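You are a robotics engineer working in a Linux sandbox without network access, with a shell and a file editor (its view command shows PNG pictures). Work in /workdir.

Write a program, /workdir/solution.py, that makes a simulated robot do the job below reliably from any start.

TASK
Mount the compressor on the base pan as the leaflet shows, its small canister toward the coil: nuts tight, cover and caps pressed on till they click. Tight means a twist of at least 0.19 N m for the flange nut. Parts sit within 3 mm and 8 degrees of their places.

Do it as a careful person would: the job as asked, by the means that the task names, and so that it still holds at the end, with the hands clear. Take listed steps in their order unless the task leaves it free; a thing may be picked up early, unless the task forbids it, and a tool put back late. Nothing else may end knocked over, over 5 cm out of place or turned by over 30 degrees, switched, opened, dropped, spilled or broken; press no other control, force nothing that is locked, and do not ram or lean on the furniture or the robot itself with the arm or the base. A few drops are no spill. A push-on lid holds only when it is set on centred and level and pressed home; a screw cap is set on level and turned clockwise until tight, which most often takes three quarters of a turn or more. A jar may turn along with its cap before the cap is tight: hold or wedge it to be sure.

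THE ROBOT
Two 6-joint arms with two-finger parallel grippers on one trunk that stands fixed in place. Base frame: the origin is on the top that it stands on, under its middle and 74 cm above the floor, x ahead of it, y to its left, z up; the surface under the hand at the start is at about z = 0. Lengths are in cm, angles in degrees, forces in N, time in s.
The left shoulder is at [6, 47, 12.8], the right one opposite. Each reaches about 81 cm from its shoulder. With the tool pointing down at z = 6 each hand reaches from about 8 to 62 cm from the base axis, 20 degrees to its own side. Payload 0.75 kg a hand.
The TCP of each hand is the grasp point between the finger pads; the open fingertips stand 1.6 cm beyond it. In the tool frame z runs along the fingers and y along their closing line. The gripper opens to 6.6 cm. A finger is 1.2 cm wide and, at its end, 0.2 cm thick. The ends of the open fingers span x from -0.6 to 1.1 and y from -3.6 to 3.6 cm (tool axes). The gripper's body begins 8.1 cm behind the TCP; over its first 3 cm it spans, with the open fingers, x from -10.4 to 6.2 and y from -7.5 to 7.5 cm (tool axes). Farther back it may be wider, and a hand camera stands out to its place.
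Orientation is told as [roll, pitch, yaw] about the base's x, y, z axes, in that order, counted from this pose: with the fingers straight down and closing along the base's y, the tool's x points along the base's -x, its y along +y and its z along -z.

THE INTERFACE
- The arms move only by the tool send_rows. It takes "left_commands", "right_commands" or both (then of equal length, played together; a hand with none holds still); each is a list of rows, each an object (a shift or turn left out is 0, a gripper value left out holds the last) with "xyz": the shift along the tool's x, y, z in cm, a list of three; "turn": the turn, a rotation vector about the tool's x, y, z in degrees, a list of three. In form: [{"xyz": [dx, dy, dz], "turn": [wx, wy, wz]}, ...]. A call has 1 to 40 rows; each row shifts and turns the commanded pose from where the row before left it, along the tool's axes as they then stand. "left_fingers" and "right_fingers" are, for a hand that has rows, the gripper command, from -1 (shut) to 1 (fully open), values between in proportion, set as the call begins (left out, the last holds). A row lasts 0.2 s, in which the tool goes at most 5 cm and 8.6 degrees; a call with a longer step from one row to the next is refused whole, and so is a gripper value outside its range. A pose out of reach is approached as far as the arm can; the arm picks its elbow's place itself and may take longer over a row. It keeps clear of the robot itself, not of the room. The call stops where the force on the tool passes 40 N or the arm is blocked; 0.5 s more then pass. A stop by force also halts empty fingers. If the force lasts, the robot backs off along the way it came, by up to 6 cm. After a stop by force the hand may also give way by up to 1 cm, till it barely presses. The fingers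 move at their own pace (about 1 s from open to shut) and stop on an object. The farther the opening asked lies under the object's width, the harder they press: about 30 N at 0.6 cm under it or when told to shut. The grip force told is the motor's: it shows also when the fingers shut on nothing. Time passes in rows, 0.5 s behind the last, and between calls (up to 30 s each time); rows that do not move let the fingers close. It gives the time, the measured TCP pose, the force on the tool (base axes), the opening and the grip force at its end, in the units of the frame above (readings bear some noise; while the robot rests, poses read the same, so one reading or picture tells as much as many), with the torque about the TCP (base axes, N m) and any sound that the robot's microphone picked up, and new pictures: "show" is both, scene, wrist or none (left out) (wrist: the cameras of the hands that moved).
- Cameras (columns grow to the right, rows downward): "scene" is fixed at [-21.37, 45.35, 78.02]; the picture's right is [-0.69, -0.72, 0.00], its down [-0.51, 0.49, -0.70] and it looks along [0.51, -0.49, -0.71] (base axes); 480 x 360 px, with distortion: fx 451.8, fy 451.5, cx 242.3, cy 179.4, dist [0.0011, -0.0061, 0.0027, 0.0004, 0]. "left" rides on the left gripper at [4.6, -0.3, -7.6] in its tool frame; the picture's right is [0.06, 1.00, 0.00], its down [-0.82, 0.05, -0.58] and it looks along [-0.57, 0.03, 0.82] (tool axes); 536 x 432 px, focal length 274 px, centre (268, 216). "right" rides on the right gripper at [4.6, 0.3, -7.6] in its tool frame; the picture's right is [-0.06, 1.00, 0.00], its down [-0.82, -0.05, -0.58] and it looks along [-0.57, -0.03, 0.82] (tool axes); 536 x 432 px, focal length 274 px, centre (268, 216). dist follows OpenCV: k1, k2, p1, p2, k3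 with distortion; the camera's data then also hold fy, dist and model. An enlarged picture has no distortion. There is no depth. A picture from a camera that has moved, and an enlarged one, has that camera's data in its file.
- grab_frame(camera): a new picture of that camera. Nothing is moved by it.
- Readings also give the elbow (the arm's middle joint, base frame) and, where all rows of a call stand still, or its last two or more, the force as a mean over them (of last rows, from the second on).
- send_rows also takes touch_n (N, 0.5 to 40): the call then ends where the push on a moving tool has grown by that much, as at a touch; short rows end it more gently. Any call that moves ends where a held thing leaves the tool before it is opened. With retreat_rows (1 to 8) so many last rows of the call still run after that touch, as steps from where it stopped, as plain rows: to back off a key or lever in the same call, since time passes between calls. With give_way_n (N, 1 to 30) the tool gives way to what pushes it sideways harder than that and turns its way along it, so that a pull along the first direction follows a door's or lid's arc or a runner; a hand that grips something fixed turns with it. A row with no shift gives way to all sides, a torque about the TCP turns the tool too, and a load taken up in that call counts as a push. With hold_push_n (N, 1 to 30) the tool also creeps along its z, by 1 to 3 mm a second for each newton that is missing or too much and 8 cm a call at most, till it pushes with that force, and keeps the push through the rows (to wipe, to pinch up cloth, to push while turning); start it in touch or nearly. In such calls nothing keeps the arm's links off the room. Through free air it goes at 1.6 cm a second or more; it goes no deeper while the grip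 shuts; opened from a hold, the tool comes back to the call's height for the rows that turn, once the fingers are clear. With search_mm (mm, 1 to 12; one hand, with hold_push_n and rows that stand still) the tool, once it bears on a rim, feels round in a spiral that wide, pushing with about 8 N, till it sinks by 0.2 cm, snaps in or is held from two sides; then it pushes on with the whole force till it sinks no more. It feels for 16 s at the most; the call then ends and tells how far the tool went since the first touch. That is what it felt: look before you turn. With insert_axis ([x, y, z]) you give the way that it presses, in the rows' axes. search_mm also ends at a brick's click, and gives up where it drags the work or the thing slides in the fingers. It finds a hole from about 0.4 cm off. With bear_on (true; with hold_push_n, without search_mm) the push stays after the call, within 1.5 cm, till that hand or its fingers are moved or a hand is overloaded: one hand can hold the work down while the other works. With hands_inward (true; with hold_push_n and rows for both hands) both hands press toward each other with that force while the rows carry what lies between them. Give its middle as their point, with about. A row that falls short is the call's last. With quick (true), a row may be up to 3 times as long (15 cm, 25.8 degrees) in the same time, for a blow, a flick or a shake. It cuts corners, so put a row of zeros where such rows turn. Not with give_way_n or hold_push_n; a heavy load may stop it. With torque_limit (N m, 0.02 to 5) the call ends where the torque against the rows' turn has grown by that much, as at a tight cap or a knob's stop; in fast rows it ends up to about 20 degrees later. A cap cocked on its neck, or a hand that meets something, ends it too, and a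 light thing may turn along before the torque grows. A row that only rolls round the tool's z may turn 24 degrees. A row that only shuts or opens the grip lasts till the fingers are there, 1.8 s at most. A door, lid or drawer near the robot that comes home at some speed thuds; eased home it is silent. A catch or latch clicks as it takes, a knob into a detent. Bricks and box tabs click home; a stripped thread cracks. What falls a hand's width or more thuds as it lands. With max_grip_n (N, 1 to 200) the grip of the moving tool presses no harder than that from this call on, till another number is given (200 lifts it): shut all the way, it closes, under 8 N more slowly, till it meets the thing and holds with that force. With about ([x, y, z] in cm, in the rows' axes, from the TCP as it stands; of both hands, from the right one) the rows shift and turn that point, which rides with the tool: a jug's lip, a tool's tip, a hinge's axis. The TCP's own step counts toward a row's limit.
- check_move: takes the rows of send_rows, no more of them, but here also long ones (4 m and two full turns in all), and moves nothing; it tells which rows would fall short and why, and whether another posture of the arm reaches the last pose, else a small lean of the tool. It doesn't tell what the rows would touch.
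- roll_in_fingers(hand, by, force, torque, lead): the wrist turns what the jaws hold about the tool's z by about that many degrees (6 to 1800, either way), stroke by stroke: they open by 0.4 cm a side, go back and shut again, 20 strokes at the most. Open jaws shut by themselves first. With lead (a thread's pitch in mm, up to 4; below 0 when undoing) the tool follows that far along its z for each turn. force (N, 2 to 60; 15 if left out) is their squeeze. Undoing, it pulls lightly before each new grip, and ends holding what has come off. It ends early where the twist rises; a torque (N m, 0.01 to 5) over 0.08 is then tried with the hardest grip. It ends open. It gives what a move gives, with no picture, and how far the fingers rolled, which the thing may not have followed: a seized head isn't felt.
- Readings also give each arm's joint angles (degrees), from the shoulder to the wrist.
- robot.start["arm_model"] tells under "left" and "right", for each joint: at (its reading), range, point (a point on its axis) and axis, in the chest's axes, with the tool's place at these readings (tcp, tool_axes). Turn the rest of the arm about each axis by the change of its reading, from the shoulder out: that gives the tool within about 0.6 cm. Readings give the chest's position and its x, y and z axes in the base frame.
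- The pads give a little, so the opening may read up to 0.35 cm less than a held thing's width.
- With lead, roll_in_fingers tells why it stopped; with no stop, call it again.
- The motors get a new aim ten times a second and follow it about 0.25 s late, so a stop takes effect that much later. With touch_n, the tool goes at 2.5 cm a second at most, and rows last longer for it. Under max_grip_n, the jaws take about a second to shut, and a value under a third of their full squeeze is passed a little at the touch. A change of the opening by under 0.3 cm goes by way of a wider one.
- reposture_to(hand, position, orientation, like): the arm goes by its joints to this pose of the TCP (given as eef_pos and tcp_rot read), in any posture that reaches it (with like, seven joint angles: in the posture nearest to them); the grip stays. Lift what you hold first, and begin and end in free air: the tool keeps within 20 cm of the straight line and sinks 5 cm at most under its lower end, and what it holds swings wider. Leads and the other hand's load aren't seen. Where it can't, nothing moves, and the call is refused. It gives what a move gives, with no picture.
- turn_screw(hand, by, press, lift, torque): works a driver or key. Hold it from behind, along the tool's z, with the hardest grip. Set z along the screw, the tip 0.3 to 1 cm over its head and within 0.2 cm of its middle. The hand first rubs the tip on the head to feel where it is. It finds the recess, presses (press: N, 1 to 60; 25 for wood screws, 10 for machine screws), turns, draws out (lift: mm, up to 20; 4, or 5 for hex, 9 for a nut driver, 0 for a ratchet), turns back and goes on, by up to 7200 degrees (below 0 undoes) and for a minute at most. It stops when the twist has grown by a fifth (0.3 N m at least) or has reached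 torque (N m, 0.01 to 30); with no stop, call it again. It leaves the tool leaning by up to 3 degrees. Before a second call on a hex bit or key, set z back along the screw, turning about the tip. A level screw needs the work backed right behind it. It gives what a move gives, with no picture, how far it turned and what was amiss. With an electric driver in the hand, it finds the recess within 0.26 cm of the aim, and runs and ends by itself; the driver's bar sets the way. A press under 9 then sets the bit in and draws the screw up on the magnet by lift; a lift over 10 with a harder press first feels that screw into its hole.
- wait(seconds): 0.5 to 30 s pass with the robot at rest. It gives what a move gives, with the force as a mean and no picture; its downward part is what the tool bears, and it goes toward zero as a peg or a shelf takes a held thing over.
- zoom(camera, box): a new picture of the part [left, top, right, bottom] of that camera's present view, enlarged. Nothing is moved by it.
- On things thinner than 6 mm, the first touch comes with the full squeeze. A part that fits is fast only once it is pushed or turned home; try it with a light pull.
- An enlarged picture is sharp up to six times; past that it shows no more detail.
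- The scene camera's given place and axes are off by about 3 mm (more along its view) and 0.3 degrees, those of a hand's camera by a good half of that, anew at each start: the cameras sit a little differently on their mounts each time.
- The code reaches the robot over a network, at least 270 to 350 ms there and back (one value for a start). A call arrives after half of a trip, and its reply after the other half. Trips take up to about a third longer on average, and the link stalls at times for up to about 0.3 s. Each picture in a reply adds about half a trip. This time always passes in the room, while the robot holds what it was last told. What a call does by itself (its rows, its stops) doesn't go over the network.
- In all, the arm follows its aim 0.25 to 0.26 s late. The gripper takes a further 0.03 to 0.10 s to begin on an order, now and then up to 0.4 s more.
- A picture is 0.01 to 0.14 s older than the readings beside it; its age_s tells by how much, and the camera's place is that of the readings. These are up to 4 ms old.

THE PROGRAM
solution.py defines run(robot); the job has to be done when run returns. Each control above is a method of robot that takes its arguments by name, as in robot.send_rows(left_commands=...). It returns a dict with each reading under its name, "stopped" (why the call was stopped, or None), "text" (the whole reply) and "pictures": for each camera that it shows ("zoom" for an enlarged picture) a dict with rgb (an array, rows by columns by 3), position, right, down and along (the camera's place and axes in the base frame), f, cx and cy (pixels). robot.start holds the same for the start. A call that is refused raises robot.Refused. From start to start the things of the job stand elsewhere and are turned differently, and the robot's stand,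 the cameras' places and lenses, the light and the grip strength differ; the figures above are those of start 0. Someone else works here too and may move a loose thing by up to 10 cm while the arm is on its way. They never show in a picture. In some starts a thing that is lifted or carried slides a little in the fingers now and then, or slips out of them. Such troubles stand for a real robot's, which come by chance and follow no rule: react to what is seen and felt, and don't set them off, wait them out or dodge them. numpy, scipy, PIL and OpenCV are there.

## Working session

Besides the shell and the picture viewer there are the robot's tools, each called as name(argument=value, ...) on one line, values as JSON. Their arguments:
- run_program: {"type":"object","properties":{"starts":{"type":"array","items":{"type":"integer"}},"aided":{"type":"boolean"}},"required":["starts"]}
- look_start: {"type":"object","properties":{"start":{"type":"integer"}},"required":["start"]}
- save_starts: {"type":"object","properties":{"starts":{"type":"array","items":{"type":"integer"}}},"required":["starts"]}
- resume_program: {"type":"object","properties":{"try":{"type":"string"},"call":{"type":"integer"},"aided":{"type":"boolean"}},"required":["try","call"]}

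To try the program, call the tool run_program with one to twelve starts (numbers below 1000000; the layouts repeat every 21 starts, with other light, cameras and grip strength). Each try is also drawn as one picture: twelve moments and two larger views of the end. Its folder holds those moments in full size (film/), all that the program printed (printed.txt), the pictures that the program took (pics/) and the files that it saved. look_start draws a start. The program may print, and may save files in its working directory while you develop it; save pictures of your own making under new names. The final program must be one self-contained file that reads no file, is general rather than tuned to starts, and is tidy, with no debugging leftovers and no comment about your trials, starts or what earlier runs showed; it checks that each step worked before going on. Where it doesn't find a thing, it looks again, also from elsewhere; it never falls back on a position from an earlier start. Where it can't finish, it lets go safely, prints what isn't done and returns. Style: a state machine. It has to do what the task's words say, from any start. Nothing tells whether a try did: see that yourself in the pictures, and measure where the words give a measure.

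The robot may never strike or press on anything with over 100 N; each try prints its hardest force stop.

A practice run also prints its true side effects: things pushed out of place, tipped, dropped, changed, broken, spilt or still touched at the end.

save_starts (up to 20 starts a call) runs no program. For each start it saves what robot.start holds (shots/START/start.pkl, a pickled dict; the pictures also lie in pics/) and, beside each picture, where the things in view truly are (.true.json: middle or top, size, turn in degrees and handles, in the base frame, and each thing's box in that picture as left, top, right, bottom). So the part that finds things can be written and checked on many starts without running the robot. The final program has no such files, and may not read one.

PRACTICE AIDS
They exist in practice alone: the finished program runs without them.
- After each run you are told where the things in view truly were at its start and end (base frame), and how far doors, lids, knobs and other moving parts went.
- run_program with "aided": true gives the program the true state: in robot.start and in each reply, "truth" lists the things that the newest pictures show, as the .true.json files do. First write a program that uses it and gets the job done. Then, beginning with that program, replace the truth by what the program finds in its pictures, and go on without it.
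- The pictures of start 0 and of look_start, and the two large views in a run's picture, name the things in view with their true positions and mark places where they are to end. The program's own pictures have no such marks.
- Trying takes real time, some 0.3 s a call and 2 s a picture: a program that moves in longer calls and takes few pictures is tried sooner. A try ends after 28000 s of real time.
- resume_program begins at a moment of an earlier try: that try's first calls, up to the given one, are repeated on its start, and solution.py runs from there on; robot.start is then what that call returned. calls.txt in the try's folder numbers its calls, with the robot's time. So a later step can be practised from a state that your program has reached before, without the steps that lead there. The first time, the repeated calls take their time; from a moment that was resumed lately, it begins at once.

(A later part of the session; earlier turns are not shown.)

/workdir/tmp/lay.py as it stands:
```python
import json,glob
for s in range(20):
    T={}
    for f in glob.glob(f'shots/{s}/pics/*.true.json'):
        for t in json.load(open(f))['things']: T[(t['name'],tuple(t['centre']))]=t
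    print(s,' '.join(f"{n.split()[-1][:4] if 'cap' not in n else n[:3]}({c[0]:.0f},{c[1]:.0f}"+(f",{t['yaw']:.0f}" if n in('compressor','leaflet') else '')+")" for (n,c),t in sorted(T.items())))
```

```bash
cd /workdir && cat src/f_scene.py
```

```text
# ---------------------------------------------------------------- what is where

STANDING = (1.0, 1.0, 0.02, 0.2, 0.2)
IN_FINGERS = (0.25, 0.05, 0.25, 1.5, 3.0, 2.0)
GOOD_FIT = 0.5


@dataclass(eq=False)
class Part:
    """A thing on the table. While a hand holds it, its grip is its pose in that tool's frame."""
    kind: Kind
    mark: Mark
    grip: np.ndarray = None
    seat: Seat = None

    @property
    def pose(self):
        return self.mark.seen

    @property
    def middle(self):
        return apply(self.pose, (0, 0, self.kind.height / 2))

    def solids(self):
        pose = self.pose
        return [solid.at(pose) for solid in self.kind.shape.solids]


def on_mat(places):
    return (np.abs(places[..., 0] - 27) < 38) & (np.abs(places[..., 1]) < 64)


TABLE = np.stack(np.meshgrid(np.arange(-10, 65), np.arange(-63, 64), 0.0, indexing="ij"), axis=-1)[:, :, 0]
SPOTS = TABLE.reshape(-1, 3)


def robot_solids():
    """The camera's pole and the feet of both arms."""
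    pieces = [cylinder(5.6, 0, 5), cylinder(4.4, 5, 10), cylinder(1.9, 10, 90)]
    for x, y, _ in SHOULDERS.values():
        pieces += [cylinder(10.5, 0, 1.2, x, y), cylinder(7, 0, 17, x, y), box(x - 21, x, y - 7, y + 7, 0, 9)]
    return [Solid(piece) for piece in pieces]


def colours_of(view):
    """A mask for each colour, with the white balance taken from the green mat."""
    rows, columns = np.mgrid[0:view.rgb.shape[0]:4, 0:view.rgb.shape[1]:4]
    some = view.smooth[::4, ::4]
    mat = on_mat(view.on_level(np.stack([columns, rows], axis=-1), 0)) & (view.clear[::4, ::4] > 0)
    mat &= (some[..., 1] > 1.12 * some[..., 0]) & (some[..., 1] > 0.9 * some[..., 2]) & (some[..., 1] > 60)
    balance = np.median(some[mat], axis=0) if mat.sum() > 100 else (118, 160, 139)
    red, green, blue = np.moveaxis(view.smooth / balance * (0.74, 1, 0.87), -1, 0)
    grey = (red > 0.84 * green) & (red < 1.2 * green) & (blue > 0.74 * green)
    return {"mat": (red < 0.84 * green) & (blue > 0.72 * green) & (blue < 1.05 * green) & (green > 0.38),
            "dark": (grey & (green < 0.64)) | (np.maximum(red, blue) < 0.27),
            "pale": grey & (green > 0.8),
            "red": (red > 1.4 * green) & (blue > 0.72 * green),
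            "brass": (red > green) & (blue < 0.68 * green),
            "blue": (blue > 1.2 * green) & (blue > 1.5 * red) & (blue > 0.3)}


def patches(view, colours, kind):
    """The places of the patches that have a kind's colour and size, each with a merit."""
    labels, _ = ndimage.label(ndimage.binary_closing(colours[kind.colour]) & (view.clear > 0))
    found = []
    for number, window in enumerate(ndimage.find_objects(labels), 1):
        window = tuple(slice(max(0, side.start - 7), side.stop + 7) for side in window)
        patch = labels[window] == number
        place = view.on_level(np.argwhere(patch).mean(axis=0)[::-1] + (window[1].start, window[0].start), 0.7 * kind.height)
        ray = apply(inverse(view.camera), place)
        size = patch.sum() * ray[2] ** 3 / np.linalg.norm(ray) / view.f ** 2 / (kind.width * kind.height)
        if patch.sum() < 8 or not 0.4 < size < 2.6 or not on_mat(place):
            continue
        distance = ndimage.distance_transform_edt(~patch)
        ground = colours["mat"] if kind.colour == "pale" else colours["mat"] | colours["pale"]
        alone = (ground[window] & (view.clear[window] > 0))[(distance > 4) & (distance < 7)].mean()
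        if alone > (0.6 if kind.colour in ("pale", "dark") else 0.3):
            found.append((alone ** 3 * min(size, 1) * min(1, 40 / np.linalg.norm(ray)) ** 2, place * (1, 1, 0)))
    return found


def share_of(views, colour, points):
    """For each row of points, the share of its clear sights in which it has a colour."""
    hits = sights = 0
    for view, colours in views:
        placed = apply(inverse(view.camera), points)
        pixels = view.project(placed)
        clear = (view.at(view.clear, pixels) > 0) & (placed[..., 2] > 3)
        hits, sights = hits + (clear & view.at(colours[colour], pixels)).mean(axis=-1), sights + clear.mean(axis=-1)
    return hits / (sights + 0.3)


def find_column(views, colour, heights, radius):
    """Where something of a colour stands that fills a column, if anywhere."""
    shares = share_of(views, colour, SPOTS[:, None] + np.concatenate([circle(radius, z, count=5) for z in heights]))
    near = np.linalg.norm(SPOTS - SPOTS[shares.argmax()], axis=1) < 4
    return SPOTS[near & (shares > 0.9 * shares.max())].mean(axis=0) if shares.max() > 0.4 else None


def find_oblong(views, depth, width, yaws):
    """The pose of a pale oblong that has the mat before it and at its ends, if there is one."""
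    paleness = share_of(views, "pale", TABLE[:, :, None]) - share_of(views, "mat", TABLE[:, :, None])
    offsets = np.moveaxis(np.mgrid[-27:28, -27:28, 0:1], 0, -1)[:, :, 0]
    found = [(0.35, None)]
    for yaw in yaws:
        x, y, _ = np.moveaxis(apply(turn(z=-yaw), offsets), -1, 0)
        level, abreast = np.abs(x) < depth / 2, np.abs(y) < width / 2
        zones = level & abreast, level & (np.abs(np.abs(y) - width / 2 - 2) < 2), abreast & (np.abs(x + depth / 2 + 1.5) < 1.5)
        kernel = sum(weight * zone / zone.sum() for weight, zone in zip((0.5, -0.25, -0.25), zones))
        scores = cv2.filter2D(paleness, -1, kernel, borderType=cv2.BORDER_CONSTANT)
        found.append((scores.max(), upright(SPOTS[scores.argmax()], yaw)))
    return max(found, key=lambda match: match[0])[1]


def mask(views, solids, margin):
    for (view, _), solid in itertools.product(views, solids):
        view.hide(apply(inverse(view.camera), swollen(solid.corners, margin)))


class Scene:
    """What is known of the things on the table, and the looking that keeps it true."""

    def __init__(self, robot, arms):
        self.robot, self.calibration = robot, Calibration(arms)
        self.fixtures, self.parts, self.mirages = robot_solids(), [], []
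        self.bare = np.zeros((0, 3))

    def the(self, kind):
        return next((part for part in self.parts if part.kind is kind), None)

    def loose(self, kind):
        return [part for part in self.parts if part.kind is kind and part.seat is None]

    def where(self, seat):
        return self.the(seat.host).pose @ seat.pose if seat.host else seat.pose

    def solids(self, *without):
        standing = [part for part in self.parts if part.grip is None and part not in without]
        return self.fixtures + [solid for part in standing for solid in part.solids()]

    def floor_at(self, place):
        """The height of the mat, the pan's floor or the rack at a place."""
        floors = [part.solids()[0] for part in self.parts if part.kind in (PAN, RACK)]
        under = [floor for floor in floors if floor.distance(np.r_[place[:2], floor.middle[2]]) < 0]
        return max([0.0] + [floor.corners[:, 2].max() for floor in under])

    def enter(self, kind, pose):
        pose = shift(z=self.floor_at(pose[:3, 3])) @ pose
        self.parts.append(Part(kind, Mark(pose, STANDING + (8 if kind.period else 0.01,))))
        return self.parts[-1]

    def view(self, arm, about=None, margin=0.0):
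        """A new picture; it is enlarged around points in the camera's frame, if there are any."""
        (focal, centre, size), window = arm.lens, None
        if about is not None:
            pixels = centre + focal * about[:, :2] / np.maximum(about[:, 2:], 1)
            rim = margin * focal / np.maximum(about[:, 2:], 5)
            low, high = (pixels - rim).min(axis=0).clip(0, size), (pixels + rim).max(axis=0).clip(0, size)
            span = np.ceil(np.clip(((high - low) / size).max(), 1 / 6, 1) * size)
            corner = np.clip((low + high - span) // 2, 0, size - span)
            window = [int(value) for value in (*corner, *corner + span)]
        view = View(arm.picture(window), arm)
        for corners in finger_corners(arm.width):
            view.hide(apply(inverse(arm.mount), swollen(corners, 0.05)))
        return view

    def find_fingers(self, arm):
        """Finds the camera's true place on the hand from where the fingertips show."""
        covariance = np.diag([0.15, 0.15, 0.3, 0.2, 0.2, 0.2]) ** 2
        fit = View(arm.reply["pictures"][arm.hand], arm).fit(fingers_shape(arm.width), [inverse(arm.told_mount)], covariance)
        if fit.quality > 0.7:
            arm.mount = inverse(fit.pose)
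        return fit.quality > 0.7

    def find_held(self, arm, slide=1.0):
        """Measures how the fingers hold a part, if they do."""
        guess, axes = inverse(arm.mount) @ arm.held.grip, twice(arm.mount).T
        view = self.view(arm, apply(guess, arm.held.kind.shape.points), 0.7)
        fit = view.fit(arm.held.kind.shape, [guess], axes @ np.diag(IN_FINGERS) ** 2 @ axes.T * slide ** 2)
        if fit.quality < GOOD_FIT or fit.shown < 0.25:
            return False
        arm.held.grip = arm.mount @ fit.pose
        return True

    def find(self, view, part, shape=None, least=GOOD_FIT):
        """Fits a part to a picture near where it should be, and learns from that."""
        mark, into_camera = part.mark, inverse(view.camera)
        guess, covariance = self.calibration.predict(view, mark)
        unturned = mark.latest is None and part.kind.period and mark.spread[5] >= 8
        guesses = [guess @ turn(z=yaw) for yaw in np.arange(0, part.kind.period, 15)] if unturned else [guess]
        view.blockers = [solid.at(into_camera) for solid in self.solids(part)]
        view.blockers += [solid.at(inverse(view.arm.mount) @ view.arm.held.grip) for solid in view.arm.held_solids()]
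        fit = view.fit(shape or part.kind.shape, guesses, covariance, 4 if mark.latest else 8)
        if fit.quality < GOOD_FIT + 0.1:
            freer = view.fit(shape or part.kind.shape, [fit.guess], covariance + np.diag(np.repeat([0.4, 2.5], 3) ** 2))
            fit = freer if freer.quality > fit.quality + 0.1 else fit
        if fit.quality < least or fit.shown < 0.25:
            return False
        if unturned:
            mark.pose = mark.expected = view.camera @ fit.guess
        self.calibration.add(mark, fit)
        return True

    def look(self, arm, part, shape=None, least=GOOD_FIT):
        points = apply(inverse(arm.tool @ arm.mount) @ part.pose, (shape or part.kind.shape).points)
        return self.find(self.view(arm, points, 0.8 if part.mark.latest else 2.5), part, shape, least)

    def find_pan(self, view):
        """Finds the pan by its blue coil."""
        labels, count = ndimage.label(ndimage.binary_closing(colours_of(view)["blue"] & (view.clear > 0), iterations=2))
        if count:
            coil = view.on_level(np.argwhere(labels == np.bincount(labels.ravel())[1:].argmax() + 1)[:, ::-1], 4.5)
            for yaw in sorted(range(-180, 180, 10), key=abs):
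                pan = Part(PAN, Mark(upright(coil.mean(axis=0) * (1, 1, 0), yaw) @ shift(-8, 0, 0.28), (2.5, 2.5, 0.01, 0.05, 0.05, 2)))
                if self.find(view, pan):
                    self.parts.append(pan)
                    break

    def confirm(self, views, kind, pose):
        """Enters a large thing, if it fits the pictures that show it best."""
        part = self.enter(kind, pose)
        points = apply(pose, kind.shape.solids[0].corners)
        for view, _ in sorted(views, key=lambda pair: -share_of([pair], kind.colour, (points + points.mean(axis=0)) / 2))[:3]:
            self.find(view, part, least=0.45)
        mask(views, part.solids(), 0.7) if kind is COMPRESSOR else None

    def find_fixtures(self, views):
        """Notes the leaflet, the nut driver and the rack, to keep clear of them, and where the mat is bare."""
        found = []
        leaflet = find_oblong(views, 3, 42, range(-44, 45, 2))
        if leaflet is not None:
            found.append(Solid(np.r_[rectangle(-2, 18, -22, 22, 0), rectangle(15.5, 18, -22, 22, 27)]).at(leaflet))
        driver = find_column(views, "brass", (12, 13.5, 15, 16.5), 0.7)
        if driver is not None:
            found += [Solid(cylinder(3.4, 0, 1, *driver[:2])), Solid(cylinder(2.0, 0, 18.3, *driver[:2]))]
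        self.fixtures += found
        self.bare = SPOTS[share_of(views, "mat", SPOTS[:, None]) > 0.5]
        mask(views, found, 0.3)
        rack = find_oblong(views, 3.6, 15, range(-90, 90, 10))
        if rack is not None:
            self.confirm(views, RACK, rack)

    def is_taken(self, kind, place):
        """Whether a patch at a place is accounted for."""
        if any(kind is other and apart(place, mirage) < 2 for other, mirage in self.mirages):
            return True
        alike = ("dark", "pale") if kind.colour in ("dark", "pale") else (kind.colour,)
        return any(apart(place, part.middle) < (7.5 if part.kind is COMPRESSOR else part.kind.width / 2 + 1.2)
                   for part in self.parts if part.kind.colour in alike and part.kind.hold)

    def find_parts(self, views):
        """Enters the job's parts, as far as they are missing and the pictures show them."""
        if not self.the(COMPRESSOR):
            place = find_column(views, "dark", (1.5, 3, 4.5, 6), 1.9)
            if place is not None:
                self.confirm(views, COMPRESSOR, frame(place))
        for kind in (COVER, GROMMET, NUT, PROTECTOR, BLUE_CAP, RED_CAP):
            found = [patch for view, colours in views for patch in patches(view, colours, kind)]
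            while sum(part.kind is kind for part in self.parts) < sum(seat.kind is kind for seat in SEATS):
                found = [patch for patch in found if not self.is_taken(kind, patch[1])]
                if not found:
                    break
                groups = [[patch for patch in found if apart(patch[1], place) < 1.8] for _, place in found]
                merits, places = zip(*max(groups, key=lambda group: sum(merit for merit, _ in group)))
                self.enter(kind, frame(np.average(places, axis=0, weights=merits)))

    def sort_out(self, views):
        """Pairs each picture with its colours and masks the large things that are known in it."""
        views = [(view, colours_of(view)) for view in views]
        mask(views, self.solids(*[part for part in self.parts if part.kind.height < 3]), 0.3)
        return views
```

```bash
cd /workdir && cat src/g_plan.py tools/z_dev.py tools/build.py exp/x5.py tools/lg tools/mv tools/fits.py tools/ed.py tools/dev.py tools/ck.py
```

```text
# ---------------------------------------------------------------- planning

LEANS = (-30, -20, -10, 0, 10, 20, 29, 36)
STROKE = 40
HOVER = 6.0
HAND_PIECES = (box(-1.9, 1.9, -7.5, 7.5, -9.4, -8.1), box(-3.4, 2.8, -7.5, 7.5, -12, -9.4), box(4.2, 6.4, -1.5, 1.5, -12, -6.7),
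               box(-10.7, -3.4, -2.6, 2.6, -13.2, -9.3), cylinder(4.5, -22, -12))
HAND_SKIN = np.concatenate([skin(piece, 1.5) for piece in HAND_PIECES])
FINGER_SKIN = np.concatenate([skin(piece, spacing) for piece, spacing in zip(finger_corners(0.02), (0.55, 0.55, 1.2, 1.2))])


def grip_of(kind, yaw, lean):
    """A part's pose in the frame of a tool that is turned about it and leans about the closing line."""
    tool = turn(z=yaw) @ turn(y=180 + lean) @ frame(-PINCH)
    return inverse(shift(z=kind.hold - apply(tool, finger_corners(0)[0])[:, 2].min()) @ tool)


def opening_for(kind):
    return min(6.6, kind.width + 1.4)


def grip_yaws(kind):
    if kind is COMPRESSOR:
        return [half + yaw for half in (0, 180) for yaw in (0, -15, 15, -30, 30)]
    return np.arange(0, 360, kind.period or 20)


def seat_yaws(seat):
    """The turns with which a part may go onto a seat."""
    return np.arange(0, 360, seat.kind.period if seat.kind.period > 90 else 5 if seat.kind is NUT else 15)


def outlook(arm, x, y, yaw, lean):
    """The joint angles for a high pose on an arm's own side, from which its camera looks along a yaw."""
    side = np.sign(arm.shoulder[1])
    place = np.array([x, y * side, 30])
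    outward = turn(z=bearing(place - arm.shoulder))
    tool = frame(place) @ outward @ turn(y=-lean) @ inverse(outward) @ turn(z=yaw * side) @ turn(y=180)
    return np.clip(arm.joints_for(tool), *JOINT_RANGE)


def home_of(arm):
    return outlook(arm, 28, 46, 0, 0)


@dataclass
class Plan:
    """Which arm takes a part, by which grip, and to which seat."""
    cost: float = np.inf
    part: Part = None
    arm: Arm = None
    grip: np.ndarray = None
    seat: Seat = None


def cheapest(plans):
    return min(plans, key=lambda plan: plan.cost, default=Plan())


class Room:
    """The free room among some solids, for a hand that is open to a width and may hold a part."""

    def __init__(self, solids, width, held=None):
        self.solids = solids
        self.middles, self.radii = np.array([s.middle for s in solids]), np.array([s.radius for s in solids])
        self.points = np.r_[HAND_SKIN, FINGER_SKIN + np.sign(FINGER_SKIN) * (0, width / 2, 0)]
        for solid in held.kind.shape.solids if held else ():
            self.points = np.r_[self.points, apply(held.grip, skin(solid.corners, 1.0))]
        self.needs = np.r_[0.05 + 0.04 * np.linalg.norm(self.points - PINCH, axis=1), np.full(16, 4.0)]

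    def gaps(self, arm, joints):
        """The arm's distances from the table and from each solid near it, less what it needs for its errors."""
        frames = arm.true_frames(joints, arm.load)
        shoulder, elbow, wrist = (pose[:3, 3] for pose in frames[1:4])
        points = np.r_[apply(frames[-1], self.points), np.linspace((shoulder + 2 * elbow) / 3, elbow, 4), np.linspace(elbow, wrist, 12)]
        near = (points ** 2).sum(axis=1) - 2 * self.middles @ points.T < ((self.radii + 4) ** 2 - (self.middles ** 2).sum(axis=1))[:, None]
        gaps = [(solid.distance(points[some]) - self.needs[some]).min() for solid, some in zip(self.solids, near) if some.any()]
        return np.array(gaps + [(points[:, 2] - self.needs).min() + 0.2])

    def cost(self, arm, tools):
        """How awkward the worst of some tool poses is, by the joints' limits and by what stands near."""
        postures = np.array([arm.joints_for(tool) for tool in tools])
        spare = np.minimum(postures - JOINT_RANGE[0], JOINT_RANGE[1] - postures).min(axis=0)
        if spare.min() < 0 or np.ptp(postures, axis=0).max() > 150:
            return np.inf
        worst = 0
        for joints in postures:
            gaps = self.gaps(arm, joints)
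            if gaps.min() < 0:
                return np.inf
            worst = max(worst, 2 * np.exp(-gaps / 0.35).sum())
        return worst + np.sum((1, 1, 3, 1, 1, 1) * np.maximum(0, 1 - spare / (10, 10, 25, 10, 10, 10)) ** 2)

    def is_free(self, arm, path, margin):
        """Whether a path keeps a margin, or else at its ends at least the room that it has there."""
        places = np.array([joint_frames(joints)[-1][:3, 3] for joints in path])
        ends = [self.gaps(arm, path[end]).min() - 0.25 + 0.1 * np.linalg.norm(places - places[end], axis=1) for end in (0, -1)]
        return all(self.gaps(arm, joints).min() > min(margin, *need) for joints, *need in zip(path, *ends))

    def route(self, arm, goal, lowest):
        """Joint angles that lead up, across at the lowest free level and down to a goal."""
        def ladder(joints, level):
            tool = arm.true_frames(joints, arm.load)[-1]
            rise = max(0, level - tool[2, 3])
            lifts = np.linspace(0, rise, 1 + int(np.ceil(rise / 1.5)))[1:]
            return [joints] + [np.clip(arm.joints_for(shift(z=lift) @ tool), *JOINT_RANGE) for lift in lifts]

        def across(start, end):
            return list(np.linspace(start, end, 2 + int(np.abs((end - start) / (2, 2, 3, 5, 5, 7)).max())))

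        for margin, detour, level in itertools.product((1.5, 0.6), (False, True), np.arange(lowest, 33, 2.5)):
            up, down = ladder(arm.joints, level), ladder(goal, level)[::-1]
            stops = [up[-1], *[home_of(arm)] * detour, down[0]]
            path = up + [joints for leg in zip(stops, stops[1:]) for joints in across(*leg)] + down
            if self.is_free(arm, path, margin):
                return path[1:]
        return None


class Planner:
    """Chooses how to move one part."""

    def __init__(self, scene, arms, part):
        self.scene, self.arms, self.part, self.kind = scene, arms, part, part.kind
        self.room = Room(scene.solids(part), opening_for(part.kind))
        self.known = {}

    def placing(self, arm, grip, seat):
        """The cost of the best turn with which a gripped part can go onto a seat, and that turn."""
        moves = [np.eye(4), shift(z=seat.mouth + 1.5)]
        if seat.kind is NUT and seat.host:
            moves += [turn(z=side * STROKE / 2) for side in (-1, 1)]
        pose, tool = self.scene.where(seat), inverse(grip)
        return min((self.room.cost(arm, [pose @ turn(z=yaw) @ move @ tool for move in moves]), yaw) for yaw in seat_yaws(seat))

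    def direct(self, pose, seat):
        """The best plan to bring the part from a pose to a seat in one grip."""
        plans = []
        for arm, lean, yaw in itertools.product(self.arms, LEANS, grip_yaws(self.kind)):
            key = arm, seat, lean, yaw if self.kind is COMPRESSOR else 0
            if self.known.get(key) == np.inf or apart(arm.shoulder, pose[:3, 3]) > 72:
                continue
            grip = grip_of(self.kind, yaw, lean)
            tool = pose @ inverse(grip)
            cost = self.room.cost(arm, [tool, shift(z=3) @ tool]) + (lean - 5) ** 2 / 800
            if cost < np.inf:
                    self.known[key] = self.placing(arm, grip_of(self.kind, key[3], lean), seat)[0]
                cost += self.known[key] + np.abs(arm.joints_for(tool) - arm.joints).sum() / 1500
                plans.append(Plan(cost, self.part, arm, grip, seat))
        return cheapest(plans)

    def free_spots(self):
        """Some bare spots that both arms reach, the best first."""
        spots = self.scene.bare
        reach = np.max([np.linalg.norm((spots - arm.shoulder)[:, :2], axis=1) for arm in self.arms], axis=0)
        room = np.min([solid.distance(spots + height * UP) for solid in self.room.solids for height in (0.2, 3)], axis=0)
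        room -= np.linalg.norm(self.kind.shape.points[:, :2], axis=1).max()
        costs = np.where(room > 0.7, np.maximum(reach, 50) / 4 + 4 * np.exp(-room / 1.5), np.inf)
        found = []
        while len(found) < 3 and costs.min() < np.inf:
            found.append(spots[costs.argmin()])
            costs[np.linalg.norm(spots - found[-1], axis=1) < 5] = np.inf
        return found

    def plan(self, seat):
        """The best plan for a seat; it leads to a spot between the arms if that makes the way much easier."""
        best = self.direct(self.part.pose, seat)
        yaws = range(0, int(self.kind.period), 30) if self.kind.period > 90 else (0,)
        for spot, yaw in itertools.product(self.free_spots(), yaws) if best.cost > 3 else ():
            onward = self.direct(upright(spot, yaw), seat)
            if onward.cost + 1.5 < best.cost:
                relay = self.direct(self.part.pose, Seat(self.kind, None, upright(spot, yaw)))
                relay.cost += onward.cost + 1.5
                best = cheapest([best, relay])
        return best

    def viewpoint(self, arm, seat, tool):
        """A pose beside a tool pose from which the camera sees the seat past the held part."""
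        landmark, host = seat.landmark, self.scene.the(seat.host).pose
        screens = [solid.at(self.part.grip) for solid in self.kind.shape.solids] + [Solid(c) for c in finger_corners(arm.width)]
        options = []
        for way in np.r_[circle(1.5, count=8), circle(2.5, count=8), circle(3.5, count=8)]:
            pose = frame(way) @ tool
            points = apply(inverse(pose) @ host, landmark.points)
            rays = apply(inverse(arm.mount), points)
            seen = (np.abs(rays[:, :2] / rays[:, 2:]) < (0.9, 0.72)).all(axis=1)
            seen &= ~np.any([screen.hides(points, arm.mount[:3, 3], 0.35) for screen in screens], axis=0)
            options.append((self.room.cost(arm, [pose]) - 6 * seen.mean() + 0.3 * np.linalg.norm(way), pose))
        return min(options, key=lambda option: option[0])[1]




# ================================================================ development wrapper
import pickle, os, time as _time, base64, zlib, builtins, traceback, io
np.set_printoptions(suppress=True, precision=2, linewidth=200)
class DevRobot:
    def __init__(s, robot):
        s.r, s.start, s.Refused, s.n, s.t, s.truth = robot, robot.start, robot.Refused, 0, 0, []
    def __getattr__(s, name):
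        def call(**k):
            s.n += 1
            r = getattr(s.r, name)(**k)
            s.t = r.get("time_s", s.t)
            if r.get("truth") and r.get("pictures"): s.truth = r["truth"]
            if name == "send_rows":
                h = "left" if "left_commands" in k else "right"
                extra = [l for l in r["text"].split("\n") if not l.startswith(("left", "right", "time_s", "chest"))]
                CALLS.write(f"{s.n} t{s.t} {h[0]} rows{len(k[h+'_commands'])} {np.sum([c['xyz']+c['turn'] for c in k[h+'_commands']],0)} { {a:b for a,b in k.items() if 'commands' not in a} } pos{r[h+'_eef_pos']} F{r[h+'_force']} T{r[h+'_torque']} w{r[h+'_gripper_width']} g{r[h+'_grip_force']} {r['stopped']} {extra}\n"); CALLS.flush()
                if r["stopped"] or any(w in r["text"].lower() for w in ("sound", "short", "reach", "heard", "click", "thud")): log("   !!", r["stopped"], extra)
            return r
        return call
def log(*a):
    LOG.write(f"[{DEV.n} {DEV.t:.0f}s] " + " ".join(str(x) for x in a) + "\n"); LOG.flush()
def print(*a):
    log("PRINT", *a); builtins.print(*a)
_fit = View.fit
def _dev_fit(self, shape, guesses, covariance, keep=4):
    fit = _fit(self, shape, guesses, covariance, keep)
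    world = self.camera @ fit.pose
    name = next((k.name for k in globals().values() if isinstance(k, Kind) and k.shape is shape), "landmark")
    kind = next((k for k in globals().values() if isinstance(k, Kind) and k.shape is shape), None)
    extra = ""
    if kind and DEV.truth:
        mid = apply(world, (0, 0, kind.height / 2)); c = [t for t in DEV.truth if kind.name.split()[-1] in t["name"]]
        if c:
            t = min(c, key=lambda t: apart(t["centre"], mid)); extra = f"truth{t['centre']} yaw{t['yaw']} tilt{t['tilt']} err{mid - t['centre']}"
    log(f"   fit {name} q{fit.quality:.2f} shown{fit.shown:.2f} at{world[:3,3]} yaw{yaw_of(world):.1f} tilt{tilt_of(world):.1f} moved{twice(self.camera) @ gap(fit.guess, fit.pose)}", extra)
    im = np.ascontiguousarray(self.rgb.clip(0, 255).astype(np.uint8)); im[self.clear == 0] = im[self.clear == 0] // 2 + np.array([0, 0, 60], np.uint8)
    for u in self.trace(shape, fit.pose)[1]:
        x, y = np.floor(u).astype(int)
        if 0 <= x < im.shape[1] and 0 <= y < im.shape[0]: im[y:y+2, x:x+2] = (255, 0, 255)
    cv2.putText(im, f"{DEV.n} {name} q{fit.quality:.2f} s{fit.shown:.2f}", (3, 18), 0, .6, (255, 255, 0), 1, cv2.LINE_AA)
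    cv2.imwrite(f"fit_{DEV.n:04d}.jpg", im[..., ::-1], [cv2.IMWRITE_JPEG_QUALITY, 88])
    return fit
View.fit = _dev_fit
_lower = Arm.lower
def _dev_lower(self, point, place, *a, **k):
    n = DEV.n; r = _lower(self, point, place, *a, **k); log("   lower", DEV.n - n, "miss", place - apply(self.tool, point), "lead", self.lead); return r
Arm.lower = _dev_lower
_glide = Arm.glide
def _dev_glide(self, *a, **k):
    before = self.tool; r = _glide(self, *a, **k); CALLS.write(f"      glide {a[-1]} went {gap(before, self.tool)} lead {self.lead}\n"); return r
Arm.glide = _dev_glide
def _named():
    d = {n: v for n, v in globals().items() if isinstance(v, (Kind, type)) and (not isinstance(v, type) or v.__module__ == Job.__module__)}
    d.update({f"seat{i}": s for i, s in enumerate(SEATS)}); d["robot"] = DEV; return d
class _P(pickle.Pickler):
    def persistent_id(s, o): return s.names.get(id(o))
class _U(pickle.Unpickler):
    def persistent_load(s, n): return _named()[n]
_step = Job.step
def _dev_step(self, state):
    name = state.__name__; kind = self.goal.kind.name if self.goal else ""
    plan = self.plan
    log("STATE", name, kind, self.arm.hand, f"w{self.arm.width}", f"cost{plan.cost:.1f} lean{np.degrees(np.arcsin(plan.grip[0,2])):.0f} to {'seat%d' % SEATS.index(plan.seat) if plan.seat.host else plan.seat.pose[:3,3]}" if name in ("approach", "grasp") and plan.part else "", f"cpu{_time.process_time() - T0:.0f}")
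    with open(f"ck_{DEV.n:04d}_{name}.pkl", "wb") as f:
        p = _P(f); p.names = {id(v): n for n, v in _named().items()}; p.dump((self, name, DEV.n))
    if STOP(self, name): return None
    return _step(self, state)
Job.step = _dev_step
def STOP(job, name): return False
RESUME = None
def run(robot):
    global DEV, LOG, CALLS, T0
    DEV, LOG, CALLS, T0 = DevRobot(robot), open("log.txt", "w"), open("moves.txt", "w"), _time.process_time()
    try:
        if RESUME:
            job, name, DEV.n = _U(io.BytesIO(zlib.decompress(base64.b64decode(RESUME)))).load()
            keep, Arm.read_mount = Arm.read_mount, lambda s: None
            fresh = Job(DEV); Arm.read_mount = keep
            for old, new in [(job, fresh), (job.scene, fresh.scene), *zip(job.arms, fresh.arms)]:
                for k, v in vars(new).items(): vars(old).setdefault(k, v)
            state = getattr(job, name)
            while state: state = job.step(state)
        else:
            Job(DEV).run()
    except Exception:
        log(traceback.format_exc()); raise
"""build.py [final] [checkpoint.pkl] [extra.py ...]"""
import sys,glob,base64,zlib
src=''.join(open(f).read().rstrip()+'\n\n\n' for f in sorted(glob.glob('/workdir/src/[a-y]_*.py'))).rstrip()+'\n'
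if 'final' not in sys.argv:
    src+=open('/workdir/tools/z_dev.py').read()
    for a in sys.argv[1:]:
        src+=f"\nRESUME = {base64.b64encode(zlib.compress(open(a,'rb').read()))!r}\n" if a.endswith('.pkl') else '\n'+open(a).read()
compile(src,'solution.py','exec'); open('/workdir/solution.py','w').write(src); print(len(src),'chars',src.count('\n'),'lines')
def truth(arm,name,near):
    r=DEV.grab_frame(camera=arm.hand); c=[t for t in r['truth'] if name in t['name']]; p=[t for t in r['truth'] if 'pan' in t['name']]
    t=min(c,key=lambda t:apart(t['centre'],near)); return t['centre'],t['yaw'],t['tilt'],p[0]['centre'][:2] if p else None
def insert(self):
    arm, part, seat = self.arm, self.part, self.plan.seat
    point, place, mouth = part.grip[:3, 3], self.target[:3, 3], self.plan.seat.mouth
    arm.bring(point, place + (mouth + 1.2) * UP); arm.lower(point, place + (mouth + 0.3) * UP, 0.25); arm.lower(point, place + (mouth - 0.5) * UP, 0.2)
    log('RES',apply(arm.tool,point)-place,truth(arm,'flange',place))
    T=self.target; z=apply(arm.tool,point)[2]-place[2]
    pose=lambda a:T@shift(z=z)@turn(z=a)@inverse(part.grip)
    a0=0
    for k in range(10):
        arm.follow([arm.joints_for(pose(a)) for a in np.arange(a0-5,-21,-5)]); l=arm.lead.copy(); w=arm.width; tq=arm.reply[arm.hand+'_torque']
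        t=truth(arm,'flange',place)
        arm.open(2.3); e=apply(arm.tool,point)-place-z*UP
        arm.follow([arm.joints_for(pose(a)) for a in np.arange(-15,21,5)]); a0=20; e2=apply(arm.tool,point)-place-z*UP
        log('RES',k,'w',w,'lead',l,'T',tq,t,'free',e,'back',e2)
        if np.linalg.norm(e2)>.12: arm.glide(-e2)
        arm.lead=arm.slack; arm.open(0); z+=(t[0][2]-.5-2.56+.08-z)*.5
Job.insert=insert
#!/bin/bash
# lg run [from [to]]
awk -v a=${2:-0} -v b=${3:-99999} '{n=substr($1,2)+0; if($1!~/^\[/ || (n>=a&&n<=b))print}' /workdir/runs/$1*/log.txt | sed -E 's/ +/ /g; s/\[ /[/g; s/ shown/ s/; s/ cpu[0-9]+//; s/ moved\[[^]]*\]//; s/ [0-9]+s\]/]/' | cut -c1-${W:-170}
#!/bin/bash
awk -v a=${2:-0} -v b=${3:-99999} '{if($1~/^[0-9]/)n=$1+0; if(n>=a&&n<=b)print}' /workdir/runs/$1*/moves.txt | sed -E 's/ +/ /g; s/\[ /[/g; s/, / /g; s/ \{\}//; s/ None \[\]//; s/ t[0-9.]+ / /' | cut -c1-${W:-200}
"""fits.py rundir [from [to]] | n n n : montage"""
import sys,glob,cv2,numpy as np
d=glob.glob(f'/workdir/runs/{sys.argv[1]}*')[0]; fs=sorted(glob.glob(d+'/fit_*.jpg')); num=lambda f:int(f[-8:-4])
sel=[]
for a in sys.argv[2:]:
    lo,hi=(a.split('-')+[a])[:2]; sel+=[f for f in fs if int(lo)<=num(f)<=int(hi)]
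cols=4 if len(sel)>6 else 3; k=1400/cols/536 if len(sel)>2 else 1
ims=[cv2.resize(cv2.imread(f),(int(536*k),int(432*k)),interpolation=cv2.INTER_AREA) for f in sel[:20]]; cols=min(cols,len(ims))
while len(ims)%cols: ims.append(ims[0]*0)
cv2.imwrite('/workdir/tmp/m.png',np.vstack([np.hstack(ims[i:i+cols]) for i in range(0,len(ims),cols)]))
def sub(f,a,b,n=1):
    import glob
    f=glob.glob(f'/workdir/src/{f}_*.py')[0] if len(f)==1 else f
    s=open(f).read(); assert a in s,(f,a); open(f,'w').write(s.replace(a,b) if n==0 else s.replace(a,b,n))
def cut(f,a,b,new):
    """replace from the start of a up to (not including) b"""
    import glob
    f=glob.glob(f'/workdir/src/{f}_*.py')[0] if len(f)==1 else f
    s=open(f).read(); i=s.index(a); j=s.index(b,i+1) if b else len(s); open(f,'w').write(s[:i]+new+s[j:])
import sys,glob,pickle
for f in sorted(glob.glob('/workdir/src/[a-y]_*.py')): exec(compile(open(f).read(),f,'exec'))
np.set_printoptions(suppress=True,precision=3,linewidth=170)
from PIL import Image
def campose(pic):
    U,_,V=np.linalg.svd(np.array([pic['right'],pic['down'],pic['along']]).T)
    return frame(pic['position'],U@V)
def draw(view,items,scale=1,text=None):
    im=np.ascontiguousarray(view.rgb.clip(0,255).astype(np.uint8)); im[view.clear==0]=im[view.clear==0]//2+np.array([0,0,60],np.uint8)
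    im=cv2.resize(im,None,fx=scale,fy=scale,interpolation=cv2.INTER_CUBIC)
    for k,(s,p) in enumerate(items):
        for u in view.trace(s,p)[1]:
            x,y=np.floor((u+.5)*scale).astype(int)
            if 0<=x<im.shape[1] and 0<=y<im.shape[0]: im[y:y+2,x:x+2]=[(255,255,0),(255,0,255),(0,255,255)][k%3]
    if text: cv2.putText(im,text,(3,14),0,.45,(255,255,0),1,cv2.LINE_AA)
    return im
def sheet(ims,cols,out='/workdir/tmp/m.png'):
    h=max(i.shape[0] for i in ims);w=max(i.shape[1] for i in ims)
    M=np.zeros((h*((len(ims)+cols-1)//cols),w*cols,3),np.uint8)
    for k,i in enumerate(ims): M[h*(k//cols):h*(k//cols)+i.shape[0],w*(k%cols):w*(k%cols)+i.shape[1]]=i
    Image.fromarray(M).save(out)
def onplane(pic,u,z):
    C=campose(pic); d=C[:3,:3]@np.array([(u[0]-pic['cx'])/pic['f'],(u[1]-pic['cy'])/pic['f'],1]); return C[:3,3]+d*(z-C[2,3])/d[2]
def plot(series,w=1500,h=170,title=''):
    im=np.full((h,w,3),255,np.uint8); lo=min(np.min(s) for s in series); hi=max(np.max(s) for s in series)+1e-9
    for s,c in zip(series,[(200,0,0),(0,0,220),(0,150,0),(0,0,0)]):
        P=np.c_[np.linspace(5,w-5,len(s)),h-6-(np.array(s)-lo)/(hi-lo)*(h-12)].round().astype(np.int32); cv2.polylines(im,[P],False,c,1,cv2.LINE_AA)
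        for p in P: cv2.circle(im,tuple(p),1,c,-1)
    cv2.putText(im,f'{title} {lo:.2f}..{hi:.2f}',(3,14),0,.45,(0,0,0),1,cv2.LINE_AA); im[-1]=0
    return im
exec(open('/workdir/tools/dev.py').read())
import json
def load_ck(path,robot=None):
    names={n:v for n,v in globals().items() if isinstance(v,(Kind,type))}; names.update({f"seat{i}":s for i,s in enumerate(SEATS)}); names['robot']=robot
    class U(pickle.Unpickler):
        def persistent_load(s,n): return names[n]
    return U(open(glob.glob(path)[0],'rb')).load()[0]
def load_pic(path):
    path=glob.glob(path)[0]; d=json.load(open(path[:-4]+'.json')); d['rgb']=np.array(Image.open(path).convert('RGB')); return d
```

```bash
cd /workdir && ls runs/ runs/032* | head -80; ls tmp | head -80; cat runs/032*/log.txt | cut -c1-260; python3 tmp/lay.py | cut -c1-260
```

```text
runs/:
002_start0
003_start0
004_start0
004_start8
005_start5
006_start8
007_start8
008_start0
008_start1
008_start13
009_start0
009_start1
010_start0
011_start0
012_start0
012_start1
013_start14
013_start17
013_start3
013_start5
013_start6
013_start9
014_start8
015_start0
015_start4
015_start8
016_start0
016_start4
016_start8
017_start4
017_start8
018_start8
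019_start0
020_start0
021_start8
022_start8
023_start8
024_start8
025_start8
026_start8
027_start8
028_start8
029_start8
030_start8
031_start8
032_start8

runs/032_start8:
calls.txt
ck_0283_insert.pkl
film
film.png
log.txt
moves.txt
pics
printed.txt
solution.py
a.py
cal1.pkl
cal1.py
cal2.pkl
cal2.py
cal3.py
cal4.py
cal5.py
e.py
id1.py
id2.py
id3.py
id4.py
id5.py
id6.py
id7.py
id8.py
lay.py
m.png
m2.png
p1.txt
p2.txt
seq.pkl
surv.py
t.py
t2.py
t3.py
t4.py
tnut.py
tpan.py
tparts.py
tplan.py
[283 0s] STATE insert flange nut left w1.55  cpu0
[289 486s]    lower 5 miss [ 0.03 -0.06  0.08] lead [ 0.37  0.56  0.58 -0.1  -0.04  0.21]
[295 492s]    lower 6 miss [ 0.   -0.02 -0.15] lead [-0.35  1.33  0.74 -0.18 -0.8   0.38]
[296 492s] RES [-0.    0.02  0.69] ([31.9, 5.1, 3.8], 21.0, 0, [31.0, 0.0])
[300 498s] RES 0 w 1.58 lead [-0.39  1.43 -0.54  0.15 -0.42  0.65] T [-0.04, -0.01, 0.12] ([31.9, 5.1, 3.8], 3.0, 0, [31.0, 0.0]) free [-0.06 -0.17 -0.19] back [ 0.12 -0.16 -0.48]
[306 507s] RES 1 w 1.22 lead [-0.29  0.88 -0.6   0.35  0.05  0.07] T [-0.06, -0.04, 0.09] ([31.9, 5.0, 3.8], -50.0, 0, [31.0, 0.0]) free [0.1  0.1  0.15] back [-0.03 -0.1   0.03]
[311 515s] RES 2 w 1.35 lead [ 0.22  0.97 -0.66  0.09  0.5   0.5 ] T [-0.14, 0.06, 0.13] ([31.9, 5.0, 3.8], -94.0, 0, [31.0, 0.0]) free [-0.03  0.06  0.02] back [-0.05  0.07 -0.23]
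[317 524s] RES 3 w 1.45 lead [ 0.12  0.92 -0.88  0.56  0.52  0.16] T [-0.08, -0.06, 0.15] ([31.9, 5.0, 3.8], -134.0, 0, [31.0, 0.0]) free [0.02 0.03 0.06] back [ 0.23 -0.04  0.03]
[323 533s] RES 4 w 1.22 lead [ 0.09  0.92 -0.62  0.02  0.13  0.75] T [-0.15, -0.11, 0.11] ([31.9, 5.0, 3.8], -168.0, 0, [31.0, 0.0]) free [ 0.15 -0.06  0.09] back [ 0.04 -0.19  0.02]
[329 542s] RES 5 w 1.37 lead [ 0.02  0.88 -0.71  0.5   0.48  0.29] T [-0.05, 0.09, 0.1] ([31.9, 5.1, 3.7], 149.0, 0, [31.0, 0.1]) free [0.03 0.17 0.05] back [ 0.3  -0.07 -0.2 ]
[335 552s] RES 6 w 1.4 lead [ 0.15  0.84 -0.49  0.11 -0.38  0.36] T [-0.17, -0.15, 0.1] ([31.9, 5.1, 3.7], 111.0, 0, [30.9, 0.1]) free [ 0.01  0.12 -0.01] back [ 0.08 -0.01 -0.02]
[340 560s] RES 7 w 1.25 lead [ 0.12  1.1  -0.84  0.42  0.36  0.4 ] T [-0.04, 0.09, 0.13] ([32.0, 5.1, 3.7], 71.0, 0, [31.0, 0.1]) free [-0.03  0.06 -0.  ] back [ 0.03 -0.03 -0.25]
[346 569s] RES 8 w 1.32 lead [-0.02  0.77 -0.39  0.23 -0.27  0.34] T [-0.17, -0.07, 0.12] ([31.9, 5.1, 3.7], 25.0, 0, [31.0, 0.1]) free [0.14 0.06 0.12] back [ 0.14 -0.1  -0.07]
[352 578s] RES 9 w 1.39 lead [-0.2   0.83 -0.6   0.47 -0.03 -0.07] T [-0.11, -0.14, 0.1] ([32.0, 5.1, 3.7], -16.0, 0, [31.1, 0.1]) free [0.13 0.06 0.08] back [ 0.   -0.11 -0.03]
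0 pan(31,0) blu(24,33) comp(38,28,152) nut(32,-24) nut(47,-4) driv(33,-39) prot(6,9) red(23,19) grom(18,-3) grom(18,-37) grom(27,-43) cove(16,5)
1 pan(31,0) blu(45,36) comp(30,25,-49) nut(14,-33) nut(15,-15) nut(38,-22) leaf(64,-8,-84) driv(33,-39) prot(36,38) red(47,11) grom(9,-3) grom(17,-25) grom(30,-28) cove(46,28)
2 pan(31,-5) blu(29,32) comp(36,21,74) nut(12,-31) nut(29,-23) nut(45,-19) leaf(61,4,-97) driv(33,-44) prot(19,25) red(25,33) grom(12,-26) grom(28,-43) grom(42,-32) cove(47,36)
3 blu(20,44) comp(20,24,97) nut(43,-24) nut(44,-0) nut(45,-29) driv(33,-39) prot(40,33) red(42,20) grom(17,-10) grom(45,-12) cove(35,24)
4 pan(26,-5) blu(23,17) comp(36,26,84) nut(15,-32) nut(38,-26) nut(38,-31) leaf(54,-9,-92) driv(28,-44) prot(19,36) red(10,5) grom(8,-34) grom(11,-17) grom(21,11) cove(33,44)
5 pan(31,0) blu(4,21) comp(29,26,-90) nut(14,-29) nut(20,-17) nut(25,-24) leaf(58,9,-101) driv(33,-39) prot(42,22) red(8,14) grom(22,-42) grom(30,-25) grom(44,-22) cove(31,44)
6 pan(31,-10) blu(48,17) comp(8,21,-83) nut(16,-26) nut(21,-25) nut(26,-47) leaf(66,-10,-88) driv(33,-49) prot(55,21) red(42,15) grom(35,-27) grom(44,-22) grom(48,-14) cove(30,26)
7 pan(26,-5) blu(30,16) comp(34,36,154) nut(8,-22) nut(36,-42) nut(38,-22) leaf(58,-4,-86) driv(28,-44) prot(40,19) red(33,11) grom(8,-9) grom(8,-35) grom(40,-34) cove(14,19)
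8 pan(31,0) blu(32,43) comp(29,25,-174) nut(17,-17) nut(31,-20) nut(31,-34) leaf(61,-11,-81) driv(33,-39) prot(18,41) red(37,38) grom(9,-18) grom(14,-29) grom(14,-3) cove(12,13)
9 pan(31,10) blu(20,38) comp(9,22,130) nut(12,-11) nut(15,-16) nut(37,-9) driv(33,-29) prot(30,31) red(43,35) grom(29,-14) grom(45,23) cove(38,59)
10 pan(31,-5) blu(25,17) comp(10,15,168) nut(18,-1) nut(18,-25) nut(47,-40) leaf(56,-2,-90) driv(33,-44) prot(38,27) red(32,34) grom(12,-15) grom(12,-10) grom(32,-27) cove(35,18)
11 pan(31,-10) blu(48,12) comp(30,14,112) nut(8,-15) nut(43,-26) nut(48,-18) leaf(63,-21,-87) driv(33,-49) prot(16,23) red(17,17) grom(14,-9) grom(30,-29) grom(31,-38) cove(37,29)
12 pan(31,-5) comp(22,20,8) nut(15,5) nut(38,-26) nut(45,-18) leaf(66,-8,-90) prot(34,30) red(33,12) grom(32,-22) grom(47,4) grom(53,-33) cove(50,13)
13 pan(31,0) blu(31,46) comp(29,27,28) nut(37,-21) nut(46,-10) leaf(63,0,-81) driv(33,-39) prot(47,28) red(50,29) grom(14,-10) grom(15,-15) grom(17,-36) cove(48,44)
14 pan(21,-5) blu(19,25) comp(10,21,-91) nut(27,-23) nut(36,3) nut(37,-15) leaf(51,-5,-90) driv(23,-44) prot(21,30) red(38,21) grom(-3,-15) grom(6,-22) grom(20,-26) cove(22,13)
15 pan(26,-5) blu(17,27) comp(37,24,-99) nut(11,-2) nut(24,-26) nut(30,-22) leaf(60,-6,-86) driv(28,-44) prot(10,4) red(28,10) grom(6,-31) grom(31,-36) cove(6,29)
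16 pan(31,0) blu(33,36) comp(25,24,-165) nut(27,-37) nut(38,-28) nut(45,-9) leaf(60,-3,-93) driv(33,-39) prot(21,36) red(44,5) grom(9,-27) grom(31,-24) grom(32,-17) cove(38,30)
17 blu(21,46) comp(24,25,-61) nut(13,-32) nut(13,-8) nut(14,-3) driv(33,-39) prot(48,21) red(38,42) grom(35,-17) grom(42,-19) grom(46,-6) cove(45,34)
18 pan(31,-10) blu(10,-8) comp(30,13,108) nut(6,-25) nut(44,-41) nut(46,-23) leaf(65,-7,-93) driv(33,-49) prot(30,31) red(41,22) grom(17,-8) grom(28,-48) grom(31,-27) cove(11,13)
19 pan(31,0) blu(4,11) comp(40,20,-88) nut(18,-10) nut(36,-30) nut(48,-1) leaf(63,-8,-84) driv(33,-39) prot(33,44) red(44,35) grom(15,-20) grom(32,-34) grom(39,-25) cove(28,26)
```

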